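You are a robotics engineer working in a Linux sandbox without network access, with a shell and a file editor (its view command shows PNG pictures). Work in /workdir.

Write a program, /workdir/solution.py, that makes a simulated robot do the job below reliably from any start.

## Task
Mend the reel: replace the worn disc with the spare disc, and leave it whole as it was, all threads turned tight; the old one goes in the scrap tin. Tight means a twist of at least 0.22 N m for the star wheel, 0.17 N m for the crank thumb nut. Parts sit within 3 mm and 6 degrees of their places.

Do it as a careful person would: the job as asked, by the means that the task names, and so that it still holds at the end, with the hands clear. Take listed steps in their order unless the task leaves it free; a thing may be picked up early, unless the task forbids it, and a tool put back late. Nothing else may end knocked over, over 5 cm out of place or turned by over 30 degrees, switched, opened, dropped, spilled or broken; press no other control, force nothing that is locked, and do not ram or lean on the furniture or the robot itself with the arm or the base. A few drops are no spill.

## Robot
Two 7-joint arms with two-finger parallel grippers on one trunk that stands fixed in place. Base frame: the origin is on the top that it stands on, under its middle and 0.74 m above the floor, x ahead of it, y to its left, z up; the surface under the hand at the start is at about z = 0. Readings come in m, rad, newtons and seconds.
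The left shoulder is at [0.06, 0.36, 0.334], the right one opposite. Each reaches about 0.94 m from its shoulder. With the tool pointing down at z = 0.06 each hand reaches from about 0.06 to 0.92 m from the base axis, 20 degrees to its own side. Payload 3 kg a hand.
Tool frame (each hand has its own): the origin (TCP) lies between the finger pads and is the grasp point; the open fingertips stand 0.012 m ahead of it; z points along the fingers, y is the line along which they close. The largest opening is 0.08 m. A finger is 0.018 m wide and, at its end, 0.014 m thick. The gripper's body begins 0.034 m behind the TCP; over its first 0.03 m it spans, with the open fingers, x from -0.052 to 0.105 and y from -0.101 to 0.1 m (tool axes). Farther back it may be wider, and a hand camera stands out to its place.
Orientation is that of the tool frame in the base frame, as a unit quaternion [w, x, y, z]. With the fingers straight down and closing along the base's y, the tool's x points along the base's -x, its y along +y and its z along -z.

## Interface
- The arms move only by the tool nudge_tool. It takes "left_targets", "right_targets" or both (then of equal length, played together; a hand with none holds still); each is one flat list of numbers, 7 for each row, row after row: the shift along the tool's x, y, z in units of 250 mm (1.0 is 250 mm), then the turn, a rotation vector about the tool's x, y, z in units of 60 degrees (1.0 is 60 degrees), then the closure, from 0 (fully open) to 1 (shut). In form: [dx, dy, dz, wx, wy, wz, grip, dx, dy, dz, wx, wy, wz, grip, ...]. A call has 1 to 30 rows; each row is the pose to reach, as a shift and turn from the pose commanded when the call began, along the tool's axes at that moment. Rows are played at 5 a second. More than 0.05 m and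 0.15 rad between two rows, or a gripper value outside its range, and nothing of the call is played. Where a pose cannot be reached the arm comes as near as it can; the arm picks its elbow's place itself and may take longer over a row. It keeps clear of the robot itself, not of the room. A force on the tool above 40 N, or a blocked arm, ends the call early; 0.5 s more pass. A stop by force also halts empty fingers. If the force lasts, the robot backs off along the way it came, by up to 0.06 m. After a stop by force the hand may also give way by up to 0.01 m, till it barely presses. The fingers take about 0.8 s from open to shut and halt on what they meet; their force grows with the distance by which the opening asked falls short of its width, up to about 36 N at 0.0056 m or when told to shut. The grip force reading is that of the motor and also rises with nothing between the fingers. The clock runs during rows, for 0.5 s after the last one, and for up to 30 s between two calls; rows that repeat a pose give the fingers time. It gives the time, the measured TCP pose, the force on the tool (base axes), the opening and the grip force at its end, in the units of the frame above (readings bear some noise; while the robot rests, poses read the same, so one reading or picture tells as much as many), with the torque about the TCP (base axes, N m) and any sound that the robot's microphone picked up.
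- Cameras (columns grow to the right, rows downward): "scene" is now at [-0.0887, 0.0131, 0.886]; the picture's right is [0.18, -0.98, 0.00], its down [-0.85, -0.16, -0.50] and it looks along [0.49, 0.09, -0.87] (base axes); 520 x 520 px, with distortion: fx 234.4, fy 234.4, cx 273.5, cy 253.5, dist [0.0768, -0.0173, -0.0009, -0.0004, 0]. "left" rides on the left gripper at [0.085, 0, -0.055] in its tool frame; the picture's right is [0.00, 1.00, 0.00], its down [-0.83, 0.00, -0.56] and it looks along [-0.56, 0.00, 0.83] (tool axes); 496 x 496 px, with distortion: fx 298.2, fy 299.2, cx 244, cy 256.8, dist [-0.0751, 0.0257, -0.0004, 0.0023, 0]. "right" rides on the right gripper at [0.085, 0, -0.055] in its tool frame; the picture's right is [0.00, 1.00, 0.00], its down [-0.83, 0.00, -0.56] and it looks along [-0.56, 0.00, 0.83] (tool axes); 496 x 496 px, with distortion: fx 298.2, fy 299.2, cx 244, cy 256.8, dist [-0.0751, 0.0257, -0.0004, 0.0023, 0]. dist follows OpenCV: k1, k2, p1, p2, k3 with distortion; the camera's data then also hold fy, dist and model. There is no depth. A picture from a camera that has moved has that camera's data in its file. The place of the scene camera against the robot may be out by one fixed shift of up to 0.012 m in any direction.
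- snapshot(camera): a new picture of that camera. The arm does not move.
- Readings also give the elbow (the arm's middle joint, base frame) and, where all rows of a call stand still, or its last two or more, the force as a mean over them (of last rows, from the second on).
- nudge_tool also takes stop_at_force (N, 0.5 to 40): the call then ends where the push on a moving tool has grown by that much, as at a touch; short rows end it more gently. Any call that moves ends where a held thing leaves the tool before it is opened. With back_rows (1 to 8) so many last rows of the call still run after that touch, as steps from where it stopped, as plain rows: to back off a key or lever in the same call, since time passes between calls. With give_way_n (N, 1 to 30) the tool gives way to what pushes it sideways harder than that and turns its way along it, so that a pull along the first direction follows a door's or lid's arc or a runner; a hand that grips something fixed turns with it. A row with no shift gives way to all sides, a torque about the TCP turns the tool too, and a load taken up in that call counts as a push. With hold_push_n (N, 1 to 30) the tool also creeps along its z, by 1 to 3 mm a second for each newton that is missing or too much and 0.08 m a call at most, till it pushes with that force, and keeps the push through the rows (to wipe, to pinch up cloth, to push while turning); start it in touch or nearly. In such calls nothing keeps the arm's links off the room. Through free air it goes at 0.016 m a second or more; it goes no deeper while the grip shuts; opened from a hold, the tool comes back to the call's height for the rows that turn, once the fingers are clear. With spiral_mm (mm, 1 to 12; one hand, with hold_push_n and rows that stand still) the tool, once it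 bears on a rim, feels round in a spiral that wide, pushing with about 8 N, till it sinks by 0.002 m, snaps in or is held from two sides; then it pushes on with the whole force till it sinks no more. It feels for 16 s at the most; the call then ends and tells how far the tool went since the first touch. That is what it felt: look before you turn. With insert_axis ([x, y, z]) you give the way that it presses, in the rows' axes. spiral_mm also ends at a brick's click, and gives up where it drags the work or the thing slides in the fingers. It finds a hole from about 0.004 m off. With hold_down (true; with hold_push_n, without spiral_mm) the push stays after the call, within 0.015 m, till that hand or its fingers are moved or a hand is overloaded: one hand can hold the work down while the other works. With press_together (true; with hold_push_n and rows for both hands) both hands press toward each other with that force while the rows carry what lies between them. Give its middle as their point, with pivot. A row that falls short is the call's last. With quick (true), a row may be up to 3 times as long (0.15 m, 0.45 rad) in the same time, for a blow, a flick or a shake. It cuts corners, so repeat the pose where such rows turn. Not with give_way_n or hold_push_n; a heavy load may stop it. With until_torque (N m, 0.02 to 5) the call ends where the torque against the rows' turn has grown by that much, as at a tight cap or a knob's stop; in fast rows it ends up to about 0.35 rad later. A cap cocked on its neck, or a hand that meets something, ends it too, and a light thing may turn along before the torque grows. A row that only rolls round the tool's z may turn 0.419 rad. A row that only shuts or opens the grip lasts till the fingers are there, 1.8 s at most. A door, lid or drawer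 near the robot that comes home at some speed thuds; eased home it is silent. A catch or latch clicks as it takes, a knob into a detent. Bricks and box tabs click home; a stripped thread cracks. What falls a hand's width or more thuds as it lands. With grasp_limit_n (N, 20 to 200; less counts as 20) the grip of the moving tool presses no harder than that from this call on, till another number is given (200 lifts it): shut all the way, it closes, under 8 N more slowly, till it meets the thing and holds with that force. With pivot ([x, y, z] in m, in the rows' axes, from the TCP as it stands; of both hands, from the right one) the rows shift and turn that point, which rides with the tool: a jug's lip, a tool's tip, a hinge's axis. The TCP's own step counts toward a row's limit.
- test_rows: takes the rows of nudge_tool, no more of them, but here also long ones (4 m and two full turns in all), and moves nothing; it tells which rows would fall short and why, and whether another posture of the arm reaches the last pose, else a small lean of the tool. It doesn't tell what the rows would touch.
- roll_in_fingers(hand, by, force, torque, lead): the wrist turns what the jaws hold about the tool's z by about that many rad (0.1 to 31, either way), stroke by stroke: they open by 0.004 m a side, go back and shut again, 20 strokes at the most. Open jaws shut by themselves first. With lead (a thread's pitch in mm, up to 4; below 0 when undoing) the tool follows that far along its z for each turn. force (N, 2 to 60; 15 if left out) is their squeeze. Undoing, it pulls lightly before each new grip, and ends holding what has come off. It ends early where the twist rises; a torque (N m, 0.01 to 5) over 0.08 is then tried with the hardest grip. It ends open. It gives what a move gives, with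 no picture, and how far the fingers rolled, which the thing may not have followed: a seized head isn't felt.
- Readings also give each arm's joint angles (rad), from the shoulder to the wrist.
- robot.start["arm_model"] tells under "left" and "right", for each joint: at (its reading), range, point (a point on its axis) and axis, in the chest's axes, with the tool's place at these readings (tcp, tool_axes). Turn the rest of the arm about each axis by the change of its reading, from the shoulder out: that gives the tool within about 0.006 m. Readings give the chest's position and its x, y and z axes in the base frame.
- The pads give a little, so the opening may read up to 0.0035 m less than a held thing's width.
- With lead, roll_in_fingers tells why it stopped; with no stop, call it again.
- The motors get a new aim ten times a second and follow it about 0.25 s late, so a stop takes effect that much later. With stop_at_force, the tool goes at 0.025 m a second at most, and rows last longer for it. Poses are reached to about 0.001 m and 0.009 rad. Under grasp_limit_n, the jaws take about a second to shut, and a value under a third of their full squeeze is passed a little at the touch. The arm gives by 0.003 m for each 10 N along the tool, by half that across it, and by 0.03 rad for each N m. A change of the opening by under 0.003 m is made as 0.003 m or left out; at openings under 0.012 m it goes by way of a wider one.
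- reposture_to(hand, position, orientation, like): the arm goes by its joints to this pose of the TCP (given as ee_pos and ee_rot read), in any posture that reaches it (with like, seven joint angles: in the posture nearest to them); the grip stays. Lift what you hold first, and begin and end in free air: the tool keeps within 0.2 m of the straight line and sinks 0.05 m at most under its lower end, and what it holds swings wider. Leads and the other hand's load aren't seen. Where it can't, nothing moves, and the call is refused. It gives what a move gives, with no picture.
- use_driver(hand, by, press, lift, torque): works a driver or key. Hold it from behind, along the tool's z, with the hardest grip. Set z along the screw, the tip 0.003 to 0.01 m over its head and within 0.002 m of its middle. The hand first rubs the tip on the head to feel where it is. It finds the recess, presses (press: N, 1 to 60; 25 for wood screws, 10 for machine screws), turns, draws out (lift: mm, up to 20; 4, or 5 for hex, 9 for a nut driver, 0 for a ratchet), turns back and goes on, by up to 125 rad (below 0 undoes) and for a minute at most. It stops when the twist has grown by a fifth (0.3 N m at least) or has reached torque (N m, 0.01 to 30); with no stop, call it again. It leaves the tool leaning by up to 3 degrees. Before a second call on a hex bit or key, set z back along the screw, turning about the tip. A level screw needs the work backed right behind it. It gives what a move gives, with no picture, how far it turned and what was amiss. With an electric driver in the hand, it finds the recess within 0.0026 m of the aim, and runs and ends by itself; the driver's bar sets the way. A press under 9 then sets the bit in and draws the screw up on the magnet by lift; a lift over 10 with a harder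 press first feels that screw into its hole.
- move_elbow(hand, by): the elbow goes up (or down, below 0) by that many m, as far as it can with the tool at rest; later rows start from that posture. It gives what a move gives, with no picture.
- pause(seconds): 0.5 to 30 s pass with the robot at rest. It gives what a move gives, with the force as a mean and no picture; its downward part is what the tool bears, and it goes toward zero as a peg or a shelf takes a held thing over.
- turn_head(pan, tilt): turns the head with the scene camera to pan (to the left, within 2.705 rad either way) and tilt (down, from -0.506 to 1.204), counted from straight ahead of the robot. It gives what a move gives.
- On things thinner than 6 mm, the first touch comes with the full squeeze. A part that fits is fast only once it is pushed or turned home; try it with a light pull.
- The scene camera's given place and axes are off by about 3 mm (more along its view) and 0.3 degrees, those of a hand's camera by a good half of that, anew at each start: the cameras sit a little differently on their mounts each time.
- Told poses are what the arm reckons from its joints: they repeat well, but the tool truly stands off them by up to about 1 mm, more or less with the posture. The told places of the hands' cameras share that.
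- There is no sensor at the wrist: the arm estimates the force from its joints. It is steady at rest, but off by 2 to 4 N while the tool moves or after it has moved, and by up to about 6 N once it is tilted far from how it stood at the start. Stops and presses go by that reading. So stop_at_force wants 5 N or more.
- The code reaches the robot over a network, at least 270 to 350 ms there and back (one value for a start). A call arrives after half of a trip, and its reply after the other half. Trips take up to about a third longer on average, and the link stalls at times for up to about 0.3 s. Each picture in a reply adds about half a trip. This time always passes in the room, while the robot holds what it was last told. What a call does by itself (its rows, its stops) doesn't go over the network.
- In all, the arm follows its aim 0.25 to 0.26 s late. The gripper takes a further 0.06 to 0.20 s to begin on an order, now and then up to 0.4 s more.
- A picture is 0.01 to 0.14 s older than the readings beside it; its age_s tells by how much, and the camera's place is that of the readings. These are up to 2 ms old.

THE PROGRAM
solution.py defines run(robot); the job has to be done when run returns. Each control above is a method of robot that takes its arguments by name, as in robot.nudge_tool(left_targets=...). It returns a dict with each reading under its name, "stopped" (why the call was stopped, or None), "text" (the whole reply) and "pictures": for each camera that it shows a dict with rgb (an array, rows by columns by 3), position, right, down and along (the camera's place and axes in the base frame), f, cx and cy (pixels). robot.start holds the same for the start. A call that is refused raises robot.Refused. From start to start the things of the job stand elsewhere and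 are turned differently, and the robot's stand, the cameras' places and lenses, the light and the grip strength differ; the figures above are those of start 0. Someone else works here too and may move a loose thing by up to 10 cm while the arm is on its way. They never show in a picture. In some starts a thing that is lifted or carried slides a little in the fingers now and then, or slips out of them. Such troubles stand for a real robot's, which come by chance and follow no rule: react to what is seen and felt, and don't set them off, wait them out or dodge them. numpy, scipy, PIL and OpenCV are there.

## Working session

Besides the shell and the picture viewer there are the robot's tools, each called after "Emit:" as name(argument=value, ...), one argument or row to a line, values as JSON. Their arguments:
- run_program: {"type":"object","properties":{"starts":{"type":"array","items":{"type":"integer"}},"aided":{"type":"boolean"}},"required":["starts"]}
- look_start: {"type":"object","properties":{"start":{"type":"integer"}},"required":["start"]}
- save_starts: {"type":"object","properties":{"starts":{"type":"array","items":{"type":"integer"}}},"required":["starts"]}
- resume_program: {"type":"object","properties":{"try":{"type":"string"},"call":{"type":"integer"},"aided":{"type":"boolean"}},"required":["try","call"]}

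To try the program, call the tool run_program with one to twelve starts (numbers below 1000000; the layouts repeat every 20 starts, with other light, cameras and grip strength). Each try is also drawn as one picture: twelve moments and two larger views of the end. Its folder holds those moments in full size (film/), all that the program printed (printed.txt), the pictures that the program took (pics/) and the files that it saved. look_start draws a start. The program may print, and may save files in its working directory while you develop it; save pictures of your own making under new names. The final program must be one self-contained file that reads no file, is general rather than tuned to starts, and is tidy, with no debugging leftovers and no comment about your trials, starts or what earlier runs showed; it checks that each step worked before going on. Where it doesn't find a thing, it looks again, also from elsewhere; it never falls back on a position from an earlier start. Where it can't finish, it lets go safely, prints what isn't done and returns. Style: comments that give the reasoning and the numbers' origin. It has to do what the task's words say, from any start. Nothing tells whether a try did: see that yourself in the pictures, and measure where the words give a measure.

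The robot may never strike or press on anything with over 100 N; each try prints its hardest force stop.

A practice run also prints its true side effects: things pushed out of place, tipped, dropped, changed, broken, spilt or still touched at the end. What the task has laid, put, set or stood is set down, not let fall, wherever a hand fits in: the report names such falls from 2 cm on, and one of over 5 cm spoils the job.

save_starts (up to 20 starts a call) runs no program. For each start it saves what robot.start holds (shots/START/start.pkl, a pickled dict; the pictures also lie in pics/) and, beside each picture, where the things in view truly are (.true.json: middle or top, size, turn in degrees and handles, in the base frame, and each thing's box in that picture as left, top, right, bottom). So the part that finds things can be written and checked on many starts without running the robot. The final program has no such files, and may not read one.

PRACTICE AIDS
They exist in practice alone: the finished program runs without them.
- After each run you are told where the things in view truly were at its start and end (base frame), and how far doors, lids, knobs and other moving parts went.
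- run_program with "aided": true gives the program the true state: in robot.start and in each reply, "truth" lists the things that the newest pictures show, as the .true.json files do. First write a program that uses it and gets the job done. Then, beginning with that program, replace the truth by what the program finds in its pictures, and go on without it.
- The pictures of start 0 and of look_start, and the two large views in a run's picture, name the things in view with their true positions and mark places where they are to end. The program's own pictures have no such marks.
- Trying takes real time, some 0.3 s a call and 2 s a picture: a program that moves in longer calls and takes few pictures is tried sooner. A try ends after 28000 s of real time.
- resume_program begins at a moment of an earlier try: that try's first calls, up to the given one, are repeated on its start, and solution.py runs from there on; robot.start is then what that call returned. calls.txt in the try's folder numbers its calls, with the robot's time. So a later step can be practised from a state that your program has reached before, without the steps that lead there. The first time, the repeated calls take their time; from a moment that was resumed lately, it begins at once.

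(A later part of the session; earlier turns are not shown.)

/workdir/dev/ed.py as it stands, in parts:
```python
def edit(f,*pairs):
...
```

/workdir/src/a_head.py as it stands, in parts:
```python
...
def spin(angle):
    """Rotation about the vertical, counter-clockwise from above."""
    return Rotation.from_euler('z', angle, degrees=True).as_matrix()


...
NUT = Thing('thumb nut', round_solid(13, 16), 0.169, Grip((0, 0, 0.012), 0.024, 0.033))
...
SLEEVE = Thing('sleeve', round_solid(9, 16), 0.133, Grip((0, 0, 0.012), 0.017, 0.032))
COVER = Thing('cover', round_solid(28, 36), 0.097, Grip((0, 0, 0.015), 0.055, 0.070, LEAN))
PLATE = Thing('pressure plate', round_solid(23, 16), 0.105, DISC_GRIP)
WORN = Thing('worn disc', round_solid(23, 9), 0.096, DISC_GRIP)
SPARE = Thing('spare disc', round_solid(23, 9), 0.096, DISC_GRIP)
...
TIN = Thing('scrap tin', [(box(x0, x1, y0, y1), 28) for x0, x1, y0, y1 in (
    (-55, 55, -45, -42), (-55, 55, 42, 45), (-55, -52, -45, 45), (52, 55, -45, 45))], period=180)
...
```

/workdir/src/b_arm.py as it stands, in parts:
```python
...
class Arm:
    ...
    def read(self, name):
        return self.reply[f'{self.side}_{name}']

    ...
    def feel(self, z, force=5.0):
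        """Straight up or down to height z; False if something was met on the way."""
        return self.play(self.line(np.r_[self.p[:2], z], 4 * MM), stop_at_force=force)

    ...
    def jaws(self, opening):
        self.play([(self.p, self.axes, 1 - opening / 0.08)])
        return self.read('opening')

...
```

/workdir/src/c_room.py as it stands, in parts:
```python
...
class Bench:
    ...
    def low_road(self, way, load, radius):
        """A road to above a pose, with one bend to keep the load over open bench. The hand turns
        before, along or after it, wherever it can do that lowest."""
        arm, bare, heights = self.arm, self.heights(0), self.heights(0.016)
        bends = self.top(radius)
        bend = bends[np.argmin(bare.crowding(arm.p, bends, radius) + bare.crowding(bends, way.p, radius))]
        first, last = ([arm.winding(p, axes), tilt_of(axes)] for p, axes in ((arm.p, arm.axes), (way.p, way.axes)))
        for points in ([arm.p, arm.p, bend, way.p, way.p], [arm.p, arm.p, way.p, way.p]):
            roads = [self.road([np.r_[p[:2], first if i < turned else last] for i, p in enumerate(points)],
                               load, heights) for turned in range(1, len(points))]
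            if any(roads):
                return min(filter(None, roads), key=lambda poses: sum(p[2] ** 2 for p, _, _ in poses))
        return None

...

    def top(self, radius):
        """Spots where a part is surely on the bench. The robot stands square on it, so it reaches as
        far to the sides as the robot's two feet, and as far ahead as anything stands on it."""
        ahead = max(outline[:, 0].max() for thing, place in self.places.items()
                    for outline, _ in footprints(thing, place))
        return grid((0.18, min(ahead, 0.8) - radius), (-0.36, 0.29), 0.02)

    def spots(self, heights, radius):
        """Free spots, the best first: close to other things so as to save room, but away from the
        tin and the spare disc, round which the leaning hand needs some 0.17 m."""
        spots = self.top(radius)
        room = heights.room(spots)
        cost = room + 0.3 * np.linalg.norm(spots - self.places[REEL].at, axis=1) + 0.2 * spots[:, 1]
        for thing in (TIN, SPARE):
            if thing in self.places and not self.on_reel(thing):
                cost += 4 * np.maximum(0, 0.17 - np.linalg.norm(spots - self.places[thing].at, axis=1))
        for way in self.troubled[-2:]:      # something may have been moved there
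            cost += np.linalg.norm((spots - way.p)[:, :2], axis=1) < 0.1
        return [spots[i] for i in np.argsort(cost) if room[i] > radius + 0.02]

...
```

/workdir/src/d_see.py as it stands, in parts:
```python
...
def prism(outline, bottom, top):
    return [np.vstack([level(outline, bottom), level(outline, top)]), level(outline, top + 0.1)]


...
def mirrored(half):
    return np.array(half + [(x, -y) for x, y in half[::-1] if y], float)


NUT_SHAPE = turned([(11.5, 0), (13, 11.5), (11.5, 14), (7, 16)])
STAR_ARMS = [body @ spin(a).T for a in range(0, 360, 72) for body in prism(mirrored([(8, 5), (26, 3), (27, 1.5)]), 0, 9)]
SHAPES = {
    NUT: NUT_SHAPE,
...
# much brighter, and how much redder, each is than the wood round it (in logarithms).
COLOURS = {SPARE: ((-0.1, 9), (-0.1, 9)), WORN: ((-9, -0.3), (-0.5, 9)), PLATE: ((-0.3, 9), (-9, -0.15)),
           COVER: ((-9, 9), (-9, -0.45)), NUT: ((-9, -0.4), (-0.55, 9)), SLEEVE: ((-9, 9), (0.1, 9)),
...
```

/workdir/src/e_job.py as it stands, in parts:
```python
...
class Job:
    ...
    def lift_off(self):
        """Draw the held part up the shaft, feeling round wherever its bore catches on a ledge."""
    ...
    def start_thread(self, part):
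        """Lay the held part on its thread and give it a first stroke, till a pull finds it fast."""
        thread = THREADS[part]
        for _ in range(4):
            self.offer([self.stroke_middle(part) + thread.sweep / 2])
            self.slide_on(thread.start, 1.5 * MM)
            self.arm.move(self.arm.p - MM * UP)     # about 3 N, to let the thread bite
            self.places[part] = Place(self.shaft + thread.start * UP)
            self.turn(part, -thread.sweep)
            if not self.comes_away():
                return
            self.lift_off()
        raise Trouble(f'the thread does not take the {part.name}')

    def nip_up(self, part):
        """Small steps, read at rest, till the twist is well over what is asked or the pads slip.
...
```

```bash
cd /workdir && cat dev/harness.py && cat dev/build.py && cat dev/keep.sh && cat dev/ed.py && cat dev/st.py && cat dev/drops.py && cat dev/mont.py && ls data runs
```

```text
# ---- dev harness
import pickle, traceback, time
NAMES = {NUT: 'crank thumb nut', CRANK: 'reel crank', STAR: 'star wheel', SLEEVE: 'spacer sleeve', COVER: 'drag cover', PLATE: 'pressure plate',
         WORN: 'worn disc', SPARE: 'spare disc', TIN: 'troll scrap', LEAFLET: 'leaflet', REEL: 'drag cover'}
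class Dev: truth = {}; known = {}; queries = []; snaps = 0; job = None; log = None; low = {}; hand = None
def true_place(thing, T):
    thing = thing.upright or thing; t = T.get(NAMES[thing]) or (T.get('scrap tin') if thing is TIN else None)
    if not t: return None
    c = np.array(t.get('centre', t.get('top')), float); yaw = t['yaw']
    c -= spin(yaw) @ [{CRANK: 0.0125, STAR: 0.00235}.get(thing, 0), 0, 0]
    c[2] = (t.get('foot_top_z') or [0])[0] if thing not in (REEL, TIN, LEAFLET) else 0
    return Place(c, yaw)
def err(thing, place):
    tp = true_place(thing, Dev.truth) or thing in (REEL, LEAFLET) and true_place(thing, Dev.known)
    if not tp or not place: return f'true {tp and tp.at}'
    return f'err {((place.at - tp.at) * 1e3).round(1)} {wrap(place.yaw - tp.yaw, thing.period or 1e-9):.1f} tilt {(Dev.truth.get(NAMES[thing.upright or thing]) or {}).get("tilt")}'
def note(view, thing, guess, reach, turn, kind, score, place):
    tp = true_place(thing, Dev.truth); j = Dev.job
    Dev.queries.append(dict(snap=Dev.snaps, kind=kind, thing=thing.name, guess=guess and (guess.at.copy(), guess.yaw), reach=reach, turn=turn, score=score, found=place and (place.at.copy(), place.yaw),
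        true=tp and (tp.at, tp.yaw), truth=Dev.truth, hand=(*j.arm.measured(), j.arm.read('opening')), held=j.held and (j.held.name, j.grip.anchor, j.grip.twist, j.grip.tilt),
        shift=np.median(j.camera_shifts or [np.zeros(3)], axis=0), places={t.name: (p.at.copy(), p.yaw) for t, p in j.places.items() if p}))
def find(view, thing, guess, reach, turn, least=FOUND):
    score, place = match(view, thing, guess, reach, turn); note(view, thing, guess, reach, turn, 'near', score, place)
    line = f'    find {thing.name} snap {Dev.snaps} score {score:.2f} moved {((place.at - guess.at) * 1e3).round(1)[:2]} {wrap(place.yaw - guess.yaw):.1f} {err(thing, place)}'
    Dev.log.write(line + '\n')
    if score <= least: print(line)
    else: Dev.low[thing.name] = min(Dev.low.get(thing.name, 1), round(score, 2))
    return place if score > least else None
_likeliest, _candidates = likeliest, candidates
def candidates(view, thing, spots, reach):
    found = _candidates(view, thing, spots, reach); Dev.found.append([round(s, 2) for s, _ in found[:2]]); return found
def likeliest(view, thing, spots, reach, least):
    Dev.found = []; fit = _likeliest(view, thing, spots, reach, least); pose, place = fit or (thing, None); note(view, pose, None, None, None, 'any', 0, place)
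    line = f'    likeliest {pose.name} snap {Dev.snaps} z {view.eye[2]:.2f} {Dev.found} {np.round(view.colour(bodies_of(pose, place)), 2) if fit else ""} {err(pose, place)}'
    Dev.log.write(line + '\n')
    if Dev.job.steps: print(line)
    return fit
class Spy:
    def __init__(s, robot): s.r = robot; s.start = robot.start; s.Refused = robot.Refused; s.n = 0; s.log = Dev.log = open('trace.txt', 'w'); s.ymin = 0; s.t = 0; s.spirals = 0
    def __getattr__(s, name):
        f = getattr(s.r, name)
        def call(**kw):
            try: rep = f(**kw)
            except s.r.Refused as e:
                s.log.write(f'REFUSED {name} {e}\n'); print('  REFUSED', name, str(e)[:200]); raise
            s.n += 1; s.spirals += 'spiral_mm' in kw
            if rep.get('stopped') and 'left the tool' in rep['stopped']: print('  SLIP', s.n, np.round(rep['right_ee_pos'], 3), name)
            if name == 'snapshot':
                Dev.snaps += 1; Dev.truth = {t['name']: t for t in rep.get('truth', [])}; Dev.known.update(Dev.truth)
            who = '/'.join(fr.name for fr in traceback.extract_stack()[-6:-1] if fr.name not in ('play', 'call', 'run', 'mend', 'carry_out', '<genexpr>'))
            if 'right_ee_pos' in rep:
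                g = lambda v, k=1, n=1: ' '.join('%.*f' % (n, x * k) for x in v)
                w, x, y, z = rep['right_ee_rot']; R = Rotation.from_quat([x, y, z, w]).as_matrix(); s.ymin = min(s.ymin, rep['right_elbow'][1])
                s.log.write(f"{s.n} t{rep['t']:.0f} {who} p {g(rep['right_ee_pos'], 1000)} h {heading_of(R):.1f} F {g(rep['right_force'])} Tz {rep['right_torque'][2]} w {rep['right_opening'] * 1000:.1f} ff {rep['right_finger_force']}"
                            + (f" q {g(rep['right_joint angles'], 1, 2)}" if name == 'reposture_to' or 'rise' in who else '') + f" {(rep.get('stopped') or '')[-110:]} {rep.get('sound') or ''}\n")
                if rep.get('sound'): print('  SOUND', s.n, rep['sound'])
                s.t = rep['t']
            else: s.log.write(f"{s.n} {who} {name} {rep['text'][:160] if name == 'test_rows' else Dev.snaps}\n")
            s.log.flush()
            return rep
        return call
class DevJob(Job):
    states = {}; i = -1
    def survey(job):
        if not RESUME:
            super().survey(); print('shaft', (job.shaft * 1e3).round(2), 'crank', round(job.bench.crank_yaw, 1), {t.name: err(t, job.places[t]) for t in (SPARE,)}); return
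        things = {t.name: t for t in NAMES}; job.i = RESUME['step'] - 1
        job.places.update({things[n]: Place(np.array(a), y) for n, (a, y) in RESUME['places'].items()})
        job.arm.p, job.arm.axes, job.arm.closure, job.ceiling, job.camera_shifts = np.array(RESUME['p']), np.array(RESUME['axes']), RESUME['grip'], RESUME['ceiling'], RESUME['shifts']
        job.settled = [things[n] for n in RESUME['settled']]; job.bench.crank_yaw = RESUME['crank']; job.way = Approach(np.zeros(3), np.eye(3), None, None, 0)
        if 'lost' in RESUME:
            job.arm.catch_up = job.arm.catch_up; job.arm.p, job.arm.axes = job.arm.measured(); job.arm.jaws(0.036); job.places.pop(things[RESUME['lost']], None); job.missing[things[RESUME['lost']]] = job.arm.p.copy(); job.take_stock()
    def next_step(job):
        todo = super().next_step(); job.i += 1; r = job.robot
        if not job.held: job.states[job.i] = dict(places={t.name: (p.at.tolist(), float(p.yaw)) for t, p in job.places.items()}, p=job.arm.p.tolist(), axes=job.arm.axes.tolist(), grip=float(job.arm.closure), ceiling=float(job.ceiling),
            shifts=np.array(job.camera_shifts).tolist(), crank=job.bench.crank_yaw, settled=[p.name for p in job.settled], step=job.i, call=r.n + (RESUME['call'] if RESUME else 0), arm_model=r.start['arm_model'])
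        line = f'{job.i} {todo and todo[0].__name__} {todo and todo[1].name} c{r.n} t{r.t:.0f} sp{r.spirals}'
        Dev.log.write(f'STEP {line} shaft {(job.shaft[:2] * 1000).round(2)}\n'); job.steps.append(line)
        return todo
    armed = False; quiet = False
    def glide(job, way):
        if not (job.armed and job.held): return super().glide(way)
        arm, play = job.arm, job.arm.play
        def dropping(poses):
            del arm.play; job.armed = False; P = np.array([arm.p] + [p for p, _, _ in poses]); run = np.cumsum(np.linalg.norm(np.diff(P, axis=0), axis=1) + 0.004)
            n = int(np.searchsorted(run, job.rng.uniform(0, run[-1]))); wide = 1 - min(0.08, job.grip.width + 0.014) / 0.08; poses = poses + poses[-1:] * 3
            job.dropped = ((poses[n][0] - job.shaft) @ spin(job.places[REEL].yaw) * 1e3).round()
            if n > 24: play(poses[:n - 8]); poses, n = poses[n - 8:], 8
            play(poses[:n] + [(p, a, wide) for p, a, _ in poses[n:n + 2]]); raise Lost('dropped')
        arm.play = dropping
        try: return super().glide(way)
        finally: arm.__dict__.pop('play', None)
    def trial(job, part, action):
        job.armed, job.dropped, notes, c0 = True, None, [], job.robot.n
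        try: action(); trouble = None
        except Trouble as t: trouble = t
        job.armed = False; Dev.known.pop(NAMES[part], None); rest = None; c1 = job.robot.n
        for k in range(4):
            try:
                try:
                    if trouble: notes.append(str(trouble)[-26:]); Dev.log.write(f'TROUBLE {trouble}\n'); Job.recover(job, trouble)
                finally: rest = rest or Dev.known.get(NAMES[part])
                for lying in FALLEN:
                    if lying in job.places: notes.append('stand'); job.stand_up(lying)
                if job.bench.on_reel(part):
                    notes.append('shaft'); job.unscrew(part) if part in THREADS else job.grip_on_reel(part, job.headings(part)); job.lift_off(); job.off_in_grip()
                elif part in job.places: job.get(part)
                else: trouble = None; continue
                break
            except (Trouble, job.robot.Refused) as t:
                trouble = t
                if 'nowhere' in str(t) and 'nowhere' in notes[-1] or 'get at' in str(t): notes.append(str(t)[-26:]); break
        now = Dev.known.get(NAMES[part]); ok = job.held is part and now and (now.get('tilt', 0) < 10 or part in (SLEEVE, WORN) and now['tilt'] > 170)
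        print('OK ' if ok else 'BAD', part.name, f'c{c1} s{Dev.snaps}', job.dropped, rest and (((np.array(rest['centre']) - job.shaft) @ spin(job.places[REEL].yaw) * 1e3).round().tolist(), rest.get('tilt')), notes[1:] if job.dropped is not None else notes)
        if not ok and not job.held:
            job.missing.pop(part, None)
            for t in [f for f in FALLEN if f.upright is part] + [part]: job.places.pop(t, None)
            if now: c = np.array(now['centre']); HeightMap.ROBOT.append((circle(c[0], c[1], part.radius * 0.8), c[2] + 0.015))
            if now and c[2] > 0.07: raise KeyError('on the reel')
        return ok
    def mend(job):
        if 'stats' not in TOPPLE: return super().mend()
        job.survey(); job.rng = np.random.default_rng(int(job.robot.t * 100))
        for part in STACK:
            park = lambda: job.set_down(job.bench.fitting(part))
            ok = job.trial(part, lambda: (job.remove(part), park()))
            for k in range(2 if part is CRANK else 1): ok = ok and job.trial(part, lambda: (job.offer(job.headings(part)), park()))
            if job.held: park()
    def released_twist(job, part):
        t = super().released_twist(part); print(f'  twist {part.name} {t:.2f} to seat {job.turn_to_seat(part):.0f} call {job.robot.n}'); return t
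    def recover(job, trouble):
        print('  at', job.steps[-1:], 'call', job.robot.n); Dev.log.write(f'TROUBLE {trouble}\n')
        if 'stats' in TOPPLE: raise KeyError('trouble')
        super().recover(trouble)
        print('  recovered', job.robot.n, {n: (t.get('centre'), t.get('tilt')) for n, t in Dev.known.items() if t.get('tilt')})
def run(robot):
    np.set_printoptions(suppress=True); robot = Spy(robot); Dev.known.update({t['name']: t for t in robot.start.get('truth', [])}); Dev.truth = dict(Dev.known)
    if RESUME: robot.start = dict(robot.start, arm_model=RESUME['arm_model'])
    job = Dev.job = DevJob(robot); job.steps = []; t0 = time.process_time()
    try: job.carry_out()
    except Exception: print(traceback.format_exc()[-500:])
    print('END', job.steps[-1:], 'calls', robot.n, 't', robot.t, 'cpu', round(time.process_time() - t0), 'elbow y', robot.ymin, 'shaft', REEL in job.places and (job.shaft[:2] * 1e3).round(2), 'low', Dev.low)
    pickle.dump(dict(queries=Dev.queries, states=job.states), open('dev.pkl', 'wb'))
"""build.py MODE [run step]: MODE dev | final"""
import sys,pickle,glob,os
S='/workdir/src/'; D='/workdir/dev/'; mode=sys.argv[1]; rd=lambda f: open(f).read()
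out='\n\n\n'.join(rd(S+f).strip('\n') for f in ('a_head.py','b_arm.py','c_room.py','d_see.py','e_job.py'))+'\n'
res='None'
if len(sys.argv)>2:
    d=glob.glob(f'/workdir/data/{sys.argv[2]}')[0]; st=pickle.load(open(d+'/dev.pkl','rb'))['states'][int(sys.argv[3])]; st.update(eval(os.environ.get('EXTRA','{}'))); res=repr(st); print(d,'call',st['call'])
if mode=='dev': out+=f'\nRESUME = {res}\nTOPPLE = {os.environ.get("TOPPLE","").split(",")}\n'+rd(D+'harness.py')
open('/workdir/solution.py','w').write(out)
#!/bin/bash
# copy the pictures of runs into data/
for d in /workdir/runs/$1_*; do n=$(basename $d); mkdir -p /workdir/data/$n; cp -r $d/pics $d/dev.pkl $d/trace.txt $d/printed.txt /workdir/data/$n/ 2>/dev/null; done; du -sh /workdir/data
def edit(f,*pairs):
    p=f if f.startswith('/') else '/workdir/src/'+f; s=open(p).read()
    for a,b in pairs:
        if isinstance(a,tuple):
            i=s.index(a[0]); j=s.index(a[1],i); s=s[:i]+b+s[j:]
        else:
            assert a in s,(f,a); s=s.replace(a,b)
    open(p,'w').write(s)
from vlib import *
import pickle,glob
np.set_printoptions(suppress=True,precision=3,linewidth=200)
TH.update({f.name:f for f in FALLEN})
class R: pass
def state(run,step):
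    d=pickle.load(open(glob.glob(f'/workdir/data/{run}')[0]+'/dev.pkl','rb')); s=d['states'][step]
    r=R(); r.start=dict(pickle.load(open('/workdir/shots/0/start.pkl','rb')),arm_model=s['arm_model'])
    arm=Arm(r,'right'); b=Bench(arm); b.crank_yaw=s['crank']; arm.p,arm.axes=np.array(s['p']),np.array(s['axes'])
    b.places.update({TH[n]:Place(np.array(a),y) for n,(a,y) in s['places'].items()})
    return b,d
from st import *
import os
NM={'thumb nut':'crank thumb nut','crank':'reel crank','sleeve':'spacer sleeve','cover':'drag cover'}
def snaps(d): return sorted(glob.glob(d+'/pics/*_right.png'),key=lambda f:int(os.path.basename(f).split('_')[0]))
def queries(d):
    Q=pickle.load(open(d+'/dev.pkl','rb'))['queries']; F=snaps(d); off=1 if os.path.basename(F[0]).startswith('000') else 0
    for q in Q: q['file']=F[q['snap']-1+off]; q['dir']=d; n=q['thing'].replace('fallen ','').replace('upturned ',''); q['part']=TH[n]; q['t']=q['truth'].get(NM.get(n,n))
    return Q
def blanked(q):
    v=view_of(q,q['shift']); P={TH[n]:Place(*p) for n,p in q['places'].items()}
    return v.without(b for o,p in P.items() if o not in (q['part'],TIN) for b in bodies_of(o,p)),P
if __name__=='__main__':
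    ims=[]
    for d in sorted(glob.glob('/workdir/data/036_*')):
        for q in queries(d):
            if q['kind']=='drop' and q['t']:
                v=view_of(q,q['shift']); c=np.array(q['t']['centre']); t=q['t'].get('tilt')
                if 0.26<v.eye[2]-c[2]<0.36 or v.eye[2]<0.33 and v.eye[2]>0.28:
                    if t in (0,90,94): continue
                    x,y=v.project(c); M=np.array([[1.5,0,105-1.5*x],[0,1.5,105-1.5*y]]); im=cv2.warpAffine(v.rgb[...,::-1].copy(),M,(210,210),flags=cv2.INTER_CUBIC); cv2.putText(im,f"{d[-2:]} {q['thing']} {t}",(2,12),0,0.42,(0,255,255),1); ims.append(im)
    mont(ims,'/workdir/pics/m.png',6)
import sys,cv2,numpy as np
def mont(files,out,cols=3,scale=1.0,crop=None,rot=False):
    ims=[]
    for f in files:
        im=cv2.imread(f) if isinstance(f,str) else f
        if crop: im=im[crop[1]:crop[3],crop[0]:crop[2]]
        if rot: im=im[::-1,::-1]
        im=cv2.resize(im,None,fx=scale,fy=scale,interpolation=cv2.INTER_CUBIC)
        if isinstance(f,str): cv2.putText(im,'/'.join(f.split('/')[-3::2]).replace('.png',''),(3,14),0,0.5,(0,255,255),1)
        ims.append(im)
    h=max(i.shape[0] for i in ims); w=max(i.shape[1] for i in ims)
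    ims=[np.pad(i,((0,h-i.shape[0]),(0,w-i.shape[1]),(0,0))) for i in ims]
    while len(ims)%cols: ims.append(np.zeros_like(ims[0]))
    cv2.imwrite(out,np.vstack([np.hstack(ims[i:i+cols]) for i in range(0,len(ims),cols)]))
if __name__=='__main__':
    import argparse
    a=argparse.ArgumentParser(); a.add_argument('files',nargs='+'); a.add_argument('-o',default='/workdir/pics/m.png'); a.add_argument('-c',type=int,default=3); a.add_argument('-s',type=float,default=1); a.add_argument('--crop',type=int,nargs=4); a.add_argument('-r',action='store_true')
    a=a.parse_args(); mont(a.files,a.o,a.c,a.s,a.crop,a.r)
data:
029_start18
029_start29
029_start34
029_start7
031_start40
031_start41
031_start45
031_start55
032_start40
033_start42
033_start43
033_start44
033_start46
033_start47
033_start49
033_start51
033_start54
033_start58
033_start59
033_start61
033_start65
036_start62
036_start70
036_start72
036_start73
036_start76
036_start77
037_start90
037_start92
037_start94
037_start98
039_start100
039_start101

runs:
002_start1
003_start0
004_start0
005_start0
006_start0
007_start0
008_start0
009_start0
010_start0
011_start0
012_start0
013_start0
014_start0
015_start0
016_start0
017_start0
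018_start0
019_start0
020_start0
021_start0
022_start0
023_start0
024_start0
025_start0
026_start0
027_start0
028_start1
028_start15
028_start5
028_start9
029_start18
029_start29
029_start34
029_start7
030_start7
031_start40
031_start41
031_start45
031_start55
032_start40
033_start42
033_start43
033_start44
033_start46
033_start47
033_start49
033_start51
033_start54
033_start58
033_start59
033_start61
033_start65
034_start54
035_start68
036_start62
036_start70
036_start72
036_start73
036_start76
036_start77
037_start90
037_start92
037_start94
037_start98
038_start100
038_start101
039_start100
039_start101
```

```bash
cd /workdir/dev && python - <<'E'
from ed import edit
edit('c_room.py',('bends = self.top(radius)','bends = self.surface(radius)'),('def top(self, radius)','def surface(self, radius)'),('spots = self.top(radius)','spots = self.surface(radius)'))
edit('d_see.py',
 ("STAR_ARMS = [body @ spin(a).T for a in range(0, 360, 72) for body in prism(mirrored([(8, 5), (26, 3), (27, 1.5)]), 0, 9)]",
  "STAR_ARMS = [body @ spin(a).T for a in range(0, 360, 72)\n             for body in prism(mirrored([(8, 5), (26, 3), (27, 1.5)]), 0, 9)]"),
 (("COLOURS = {","FOUND = "),"""COLOURS = {SPARE: ((-0.04, 9), (-0.1, 9)), WORN: ((-9, -0.02), (-0.5, 9)), PLATE: ((-0.35, 9), (-9, -0.15)),
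           COVER: ((-9, 9), (-9, -0.4)), NUT: ((-9, 9), (-0.6, -0.05)), SLEEVE: ((-9, 9), (0.05, 9)),
           TIN: ((-9, 9), (-9, -0.25))}
"""))
edit('e_job.py',
 ("""            self.lift_off()
        arm.feel(max(""","""            self.lift_off()
        elif not held and arm.closure == 1:
            arm.jaws(min(arm.read('opening') + 0.012, 0.08))
        arm.feel(max("""))
E
python build.py dev && python lint.py; cat vlib.py | head -60; cat ../data/039_start100/printed.txt | cut -c1-260 | head -70
```

```text
unused draw_out
attr? __dict__ 1761
import sys; sys.path.insert(0,'/workdir/dev')
from ds import *
from mont import mont
S='/workdir/src/'
exec(''.join(open(S+f).read()+'\n' for f in ('a_head.py','b_arm.py','c_room.py','d_see.py')),globals())
TH={t.name:t for t in (*STACK,SPARE,TIN,REEL,LEAFLET)}
def view_of(q,shift=np.zeros(3)):
    v=View(picture(q['file']),q['hand'][1]@shift if q['hand'] else 0)
    if q['hand']: v=v.without(b for piece in FINGER for b in on_both_fingers(piece,*q['hand']))
    return v
def overlay(v,bodies,size=330,text='',margin=12,edges=False):
    pts,_=v.outline(bodies,3); px=v.project(pts); allp=np.clip(v.project(np.vstack(bodies)),0,v.rgb.shape[0]); lo,hi=allp.min(0)-margin,allp.max(0)+margin; c=(lo+hi)/2; k=size/(hi-lo).max()
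    M=np.array([[k,0,size/2-k*c[0]],[0,k,size/2-k*c[1]]]); src=(255*(v.rgb[...,::-1]/255.)**0.65).astype(np.uint8)
    if edges: src=np.repeat((255*np.linalg.norm(v.edges,axis=2)).astype(np.uint8)[...,None],3,2)
    src[v.open==0]=src[v.open==0]*0.75+(40,0,0)
    im=cv2.warpAffine(src,M,(size,size),flags=cv2.INTER_CUBIC)
    for p in px*k+M[:,2]: cv2.circle(im,(int(p[0]*16),int(p[1]*16)),14,(0,255,0),-1,cv2.LINE_AA,4)
    cv2.putText(im,text,(2,12),0,0.42,(0,255,255),1); return im
shaft [352.26  99.87   0.  ] crank -90.1 {'spare disc': 'err [ 0. -0.  0.] -0.0 tilt 0'}
BAD thumb nut c144 s31 [-29. -26. 213.] ([34.0, -187.0, 12.0], 84) ['stand', 't sits awry in the fingers', 'stand', 't sits awry in the fingers', 'stand', 't sits awry in the fingers', 'stand']
    find fallen crank snap 46 score 0.29 moved [0.6 0.4] 0.0 err [ -30.1 -122.6    5. ] -106.9 tilt 25
    find fallen crank snap 51 score 0.29 moved [1.3 1.1] 1.7 err [ -30.1 -122.8    5. ] -106.6 tilt 25
    find fallen crank snap 59 score 0.24 moved [-0.2 -4. ] -0.8 err [ -30.6 -126.6    5. ] -107.7 tilt 25
BAD crank c247 s59 [238.  94.  59.] ([210.0, 104.0, 39.0], 25) ['stand', 't sits awry in the fingers', 'stand', 't sits awry in the fingers', 'stand', 't sits awry in the fingers', 'stand', 'stand']
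OK  star wheel c426 s68 [ -65. -112.   69.] ([-62.0, -115.0, 6.0], 0) []
    find star wheel snap 75 score 0.07 moved [ 8.3 -4.6] 11.9 err [71.5 10.4  0. ] 9.7 tilt 0
    find star wheel snap 76 score 0.06 moved [ 6.2 -3.9] 12.1 err [69.3 11.1  0. ] 9.8 tilt 0
    find star wheel snap 82 score 0.05 moved [ -2.5 -15.3] 10.4 err [-223.2  -89.1 -323. ] 11.9 tilt 4
    find star wheel snap 83 score 0.05 moved [-6.3  1.9] 12.1 err [ -45.2   10.4 -323. ] -16.3 tilt 4
  REFUSED reposture_to it found no way there; nothing moved
  REFUSED reposture_to it found no way there; nothing moved
  REFUSED reposture_to it found no way there; nothing moved
  REFUSED reposture_to it found no way there; nothing moved
BAD star wheel c457 s105 [ -59. -120.   83.] ([-57.0, -121.0, 6.0], 0) ['ething over the star wheel', 'se is now the measured one', 'heel is nowhere to be seen', 'heel is nowhere to be seen']
 self.mend()
    ~~~~~~~~~^^
  File "solution.py", line 1731, in mend
    for k in range(2 if part is CRANK else 1): ok = ok and job.trial(part, lambda: (job.offer(job.headings(part)), park()))
                                                           ~~~~~~~~~^^^^^^^^^^^^^^^^^^^^^^^^^^^^^^^^^^^^^^^^^^^^^^^^^^^^^^^
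  File "solution.py", line 1723, in trial
    if now and c[2] > 0.07: raise KeyError('on the reel')
                            ^^^^^^^^^^^^^^^^^^^^^^^^^^^^^
KeyError: 'on the reel'

END [] calls 592 t 1199.2 cpu 311 elbow y -0.3889 shaft [352.08 100.11] low {'leaflet': 0.51, 'thumb nut': 0.35, 'crank': 0.45, 'scrap tin': 0.48, 'spare disc': 0.48, 'fallen thumb nut': 0.35, 'fallen crank': 0.3, 'star wheel': 0.39}
```

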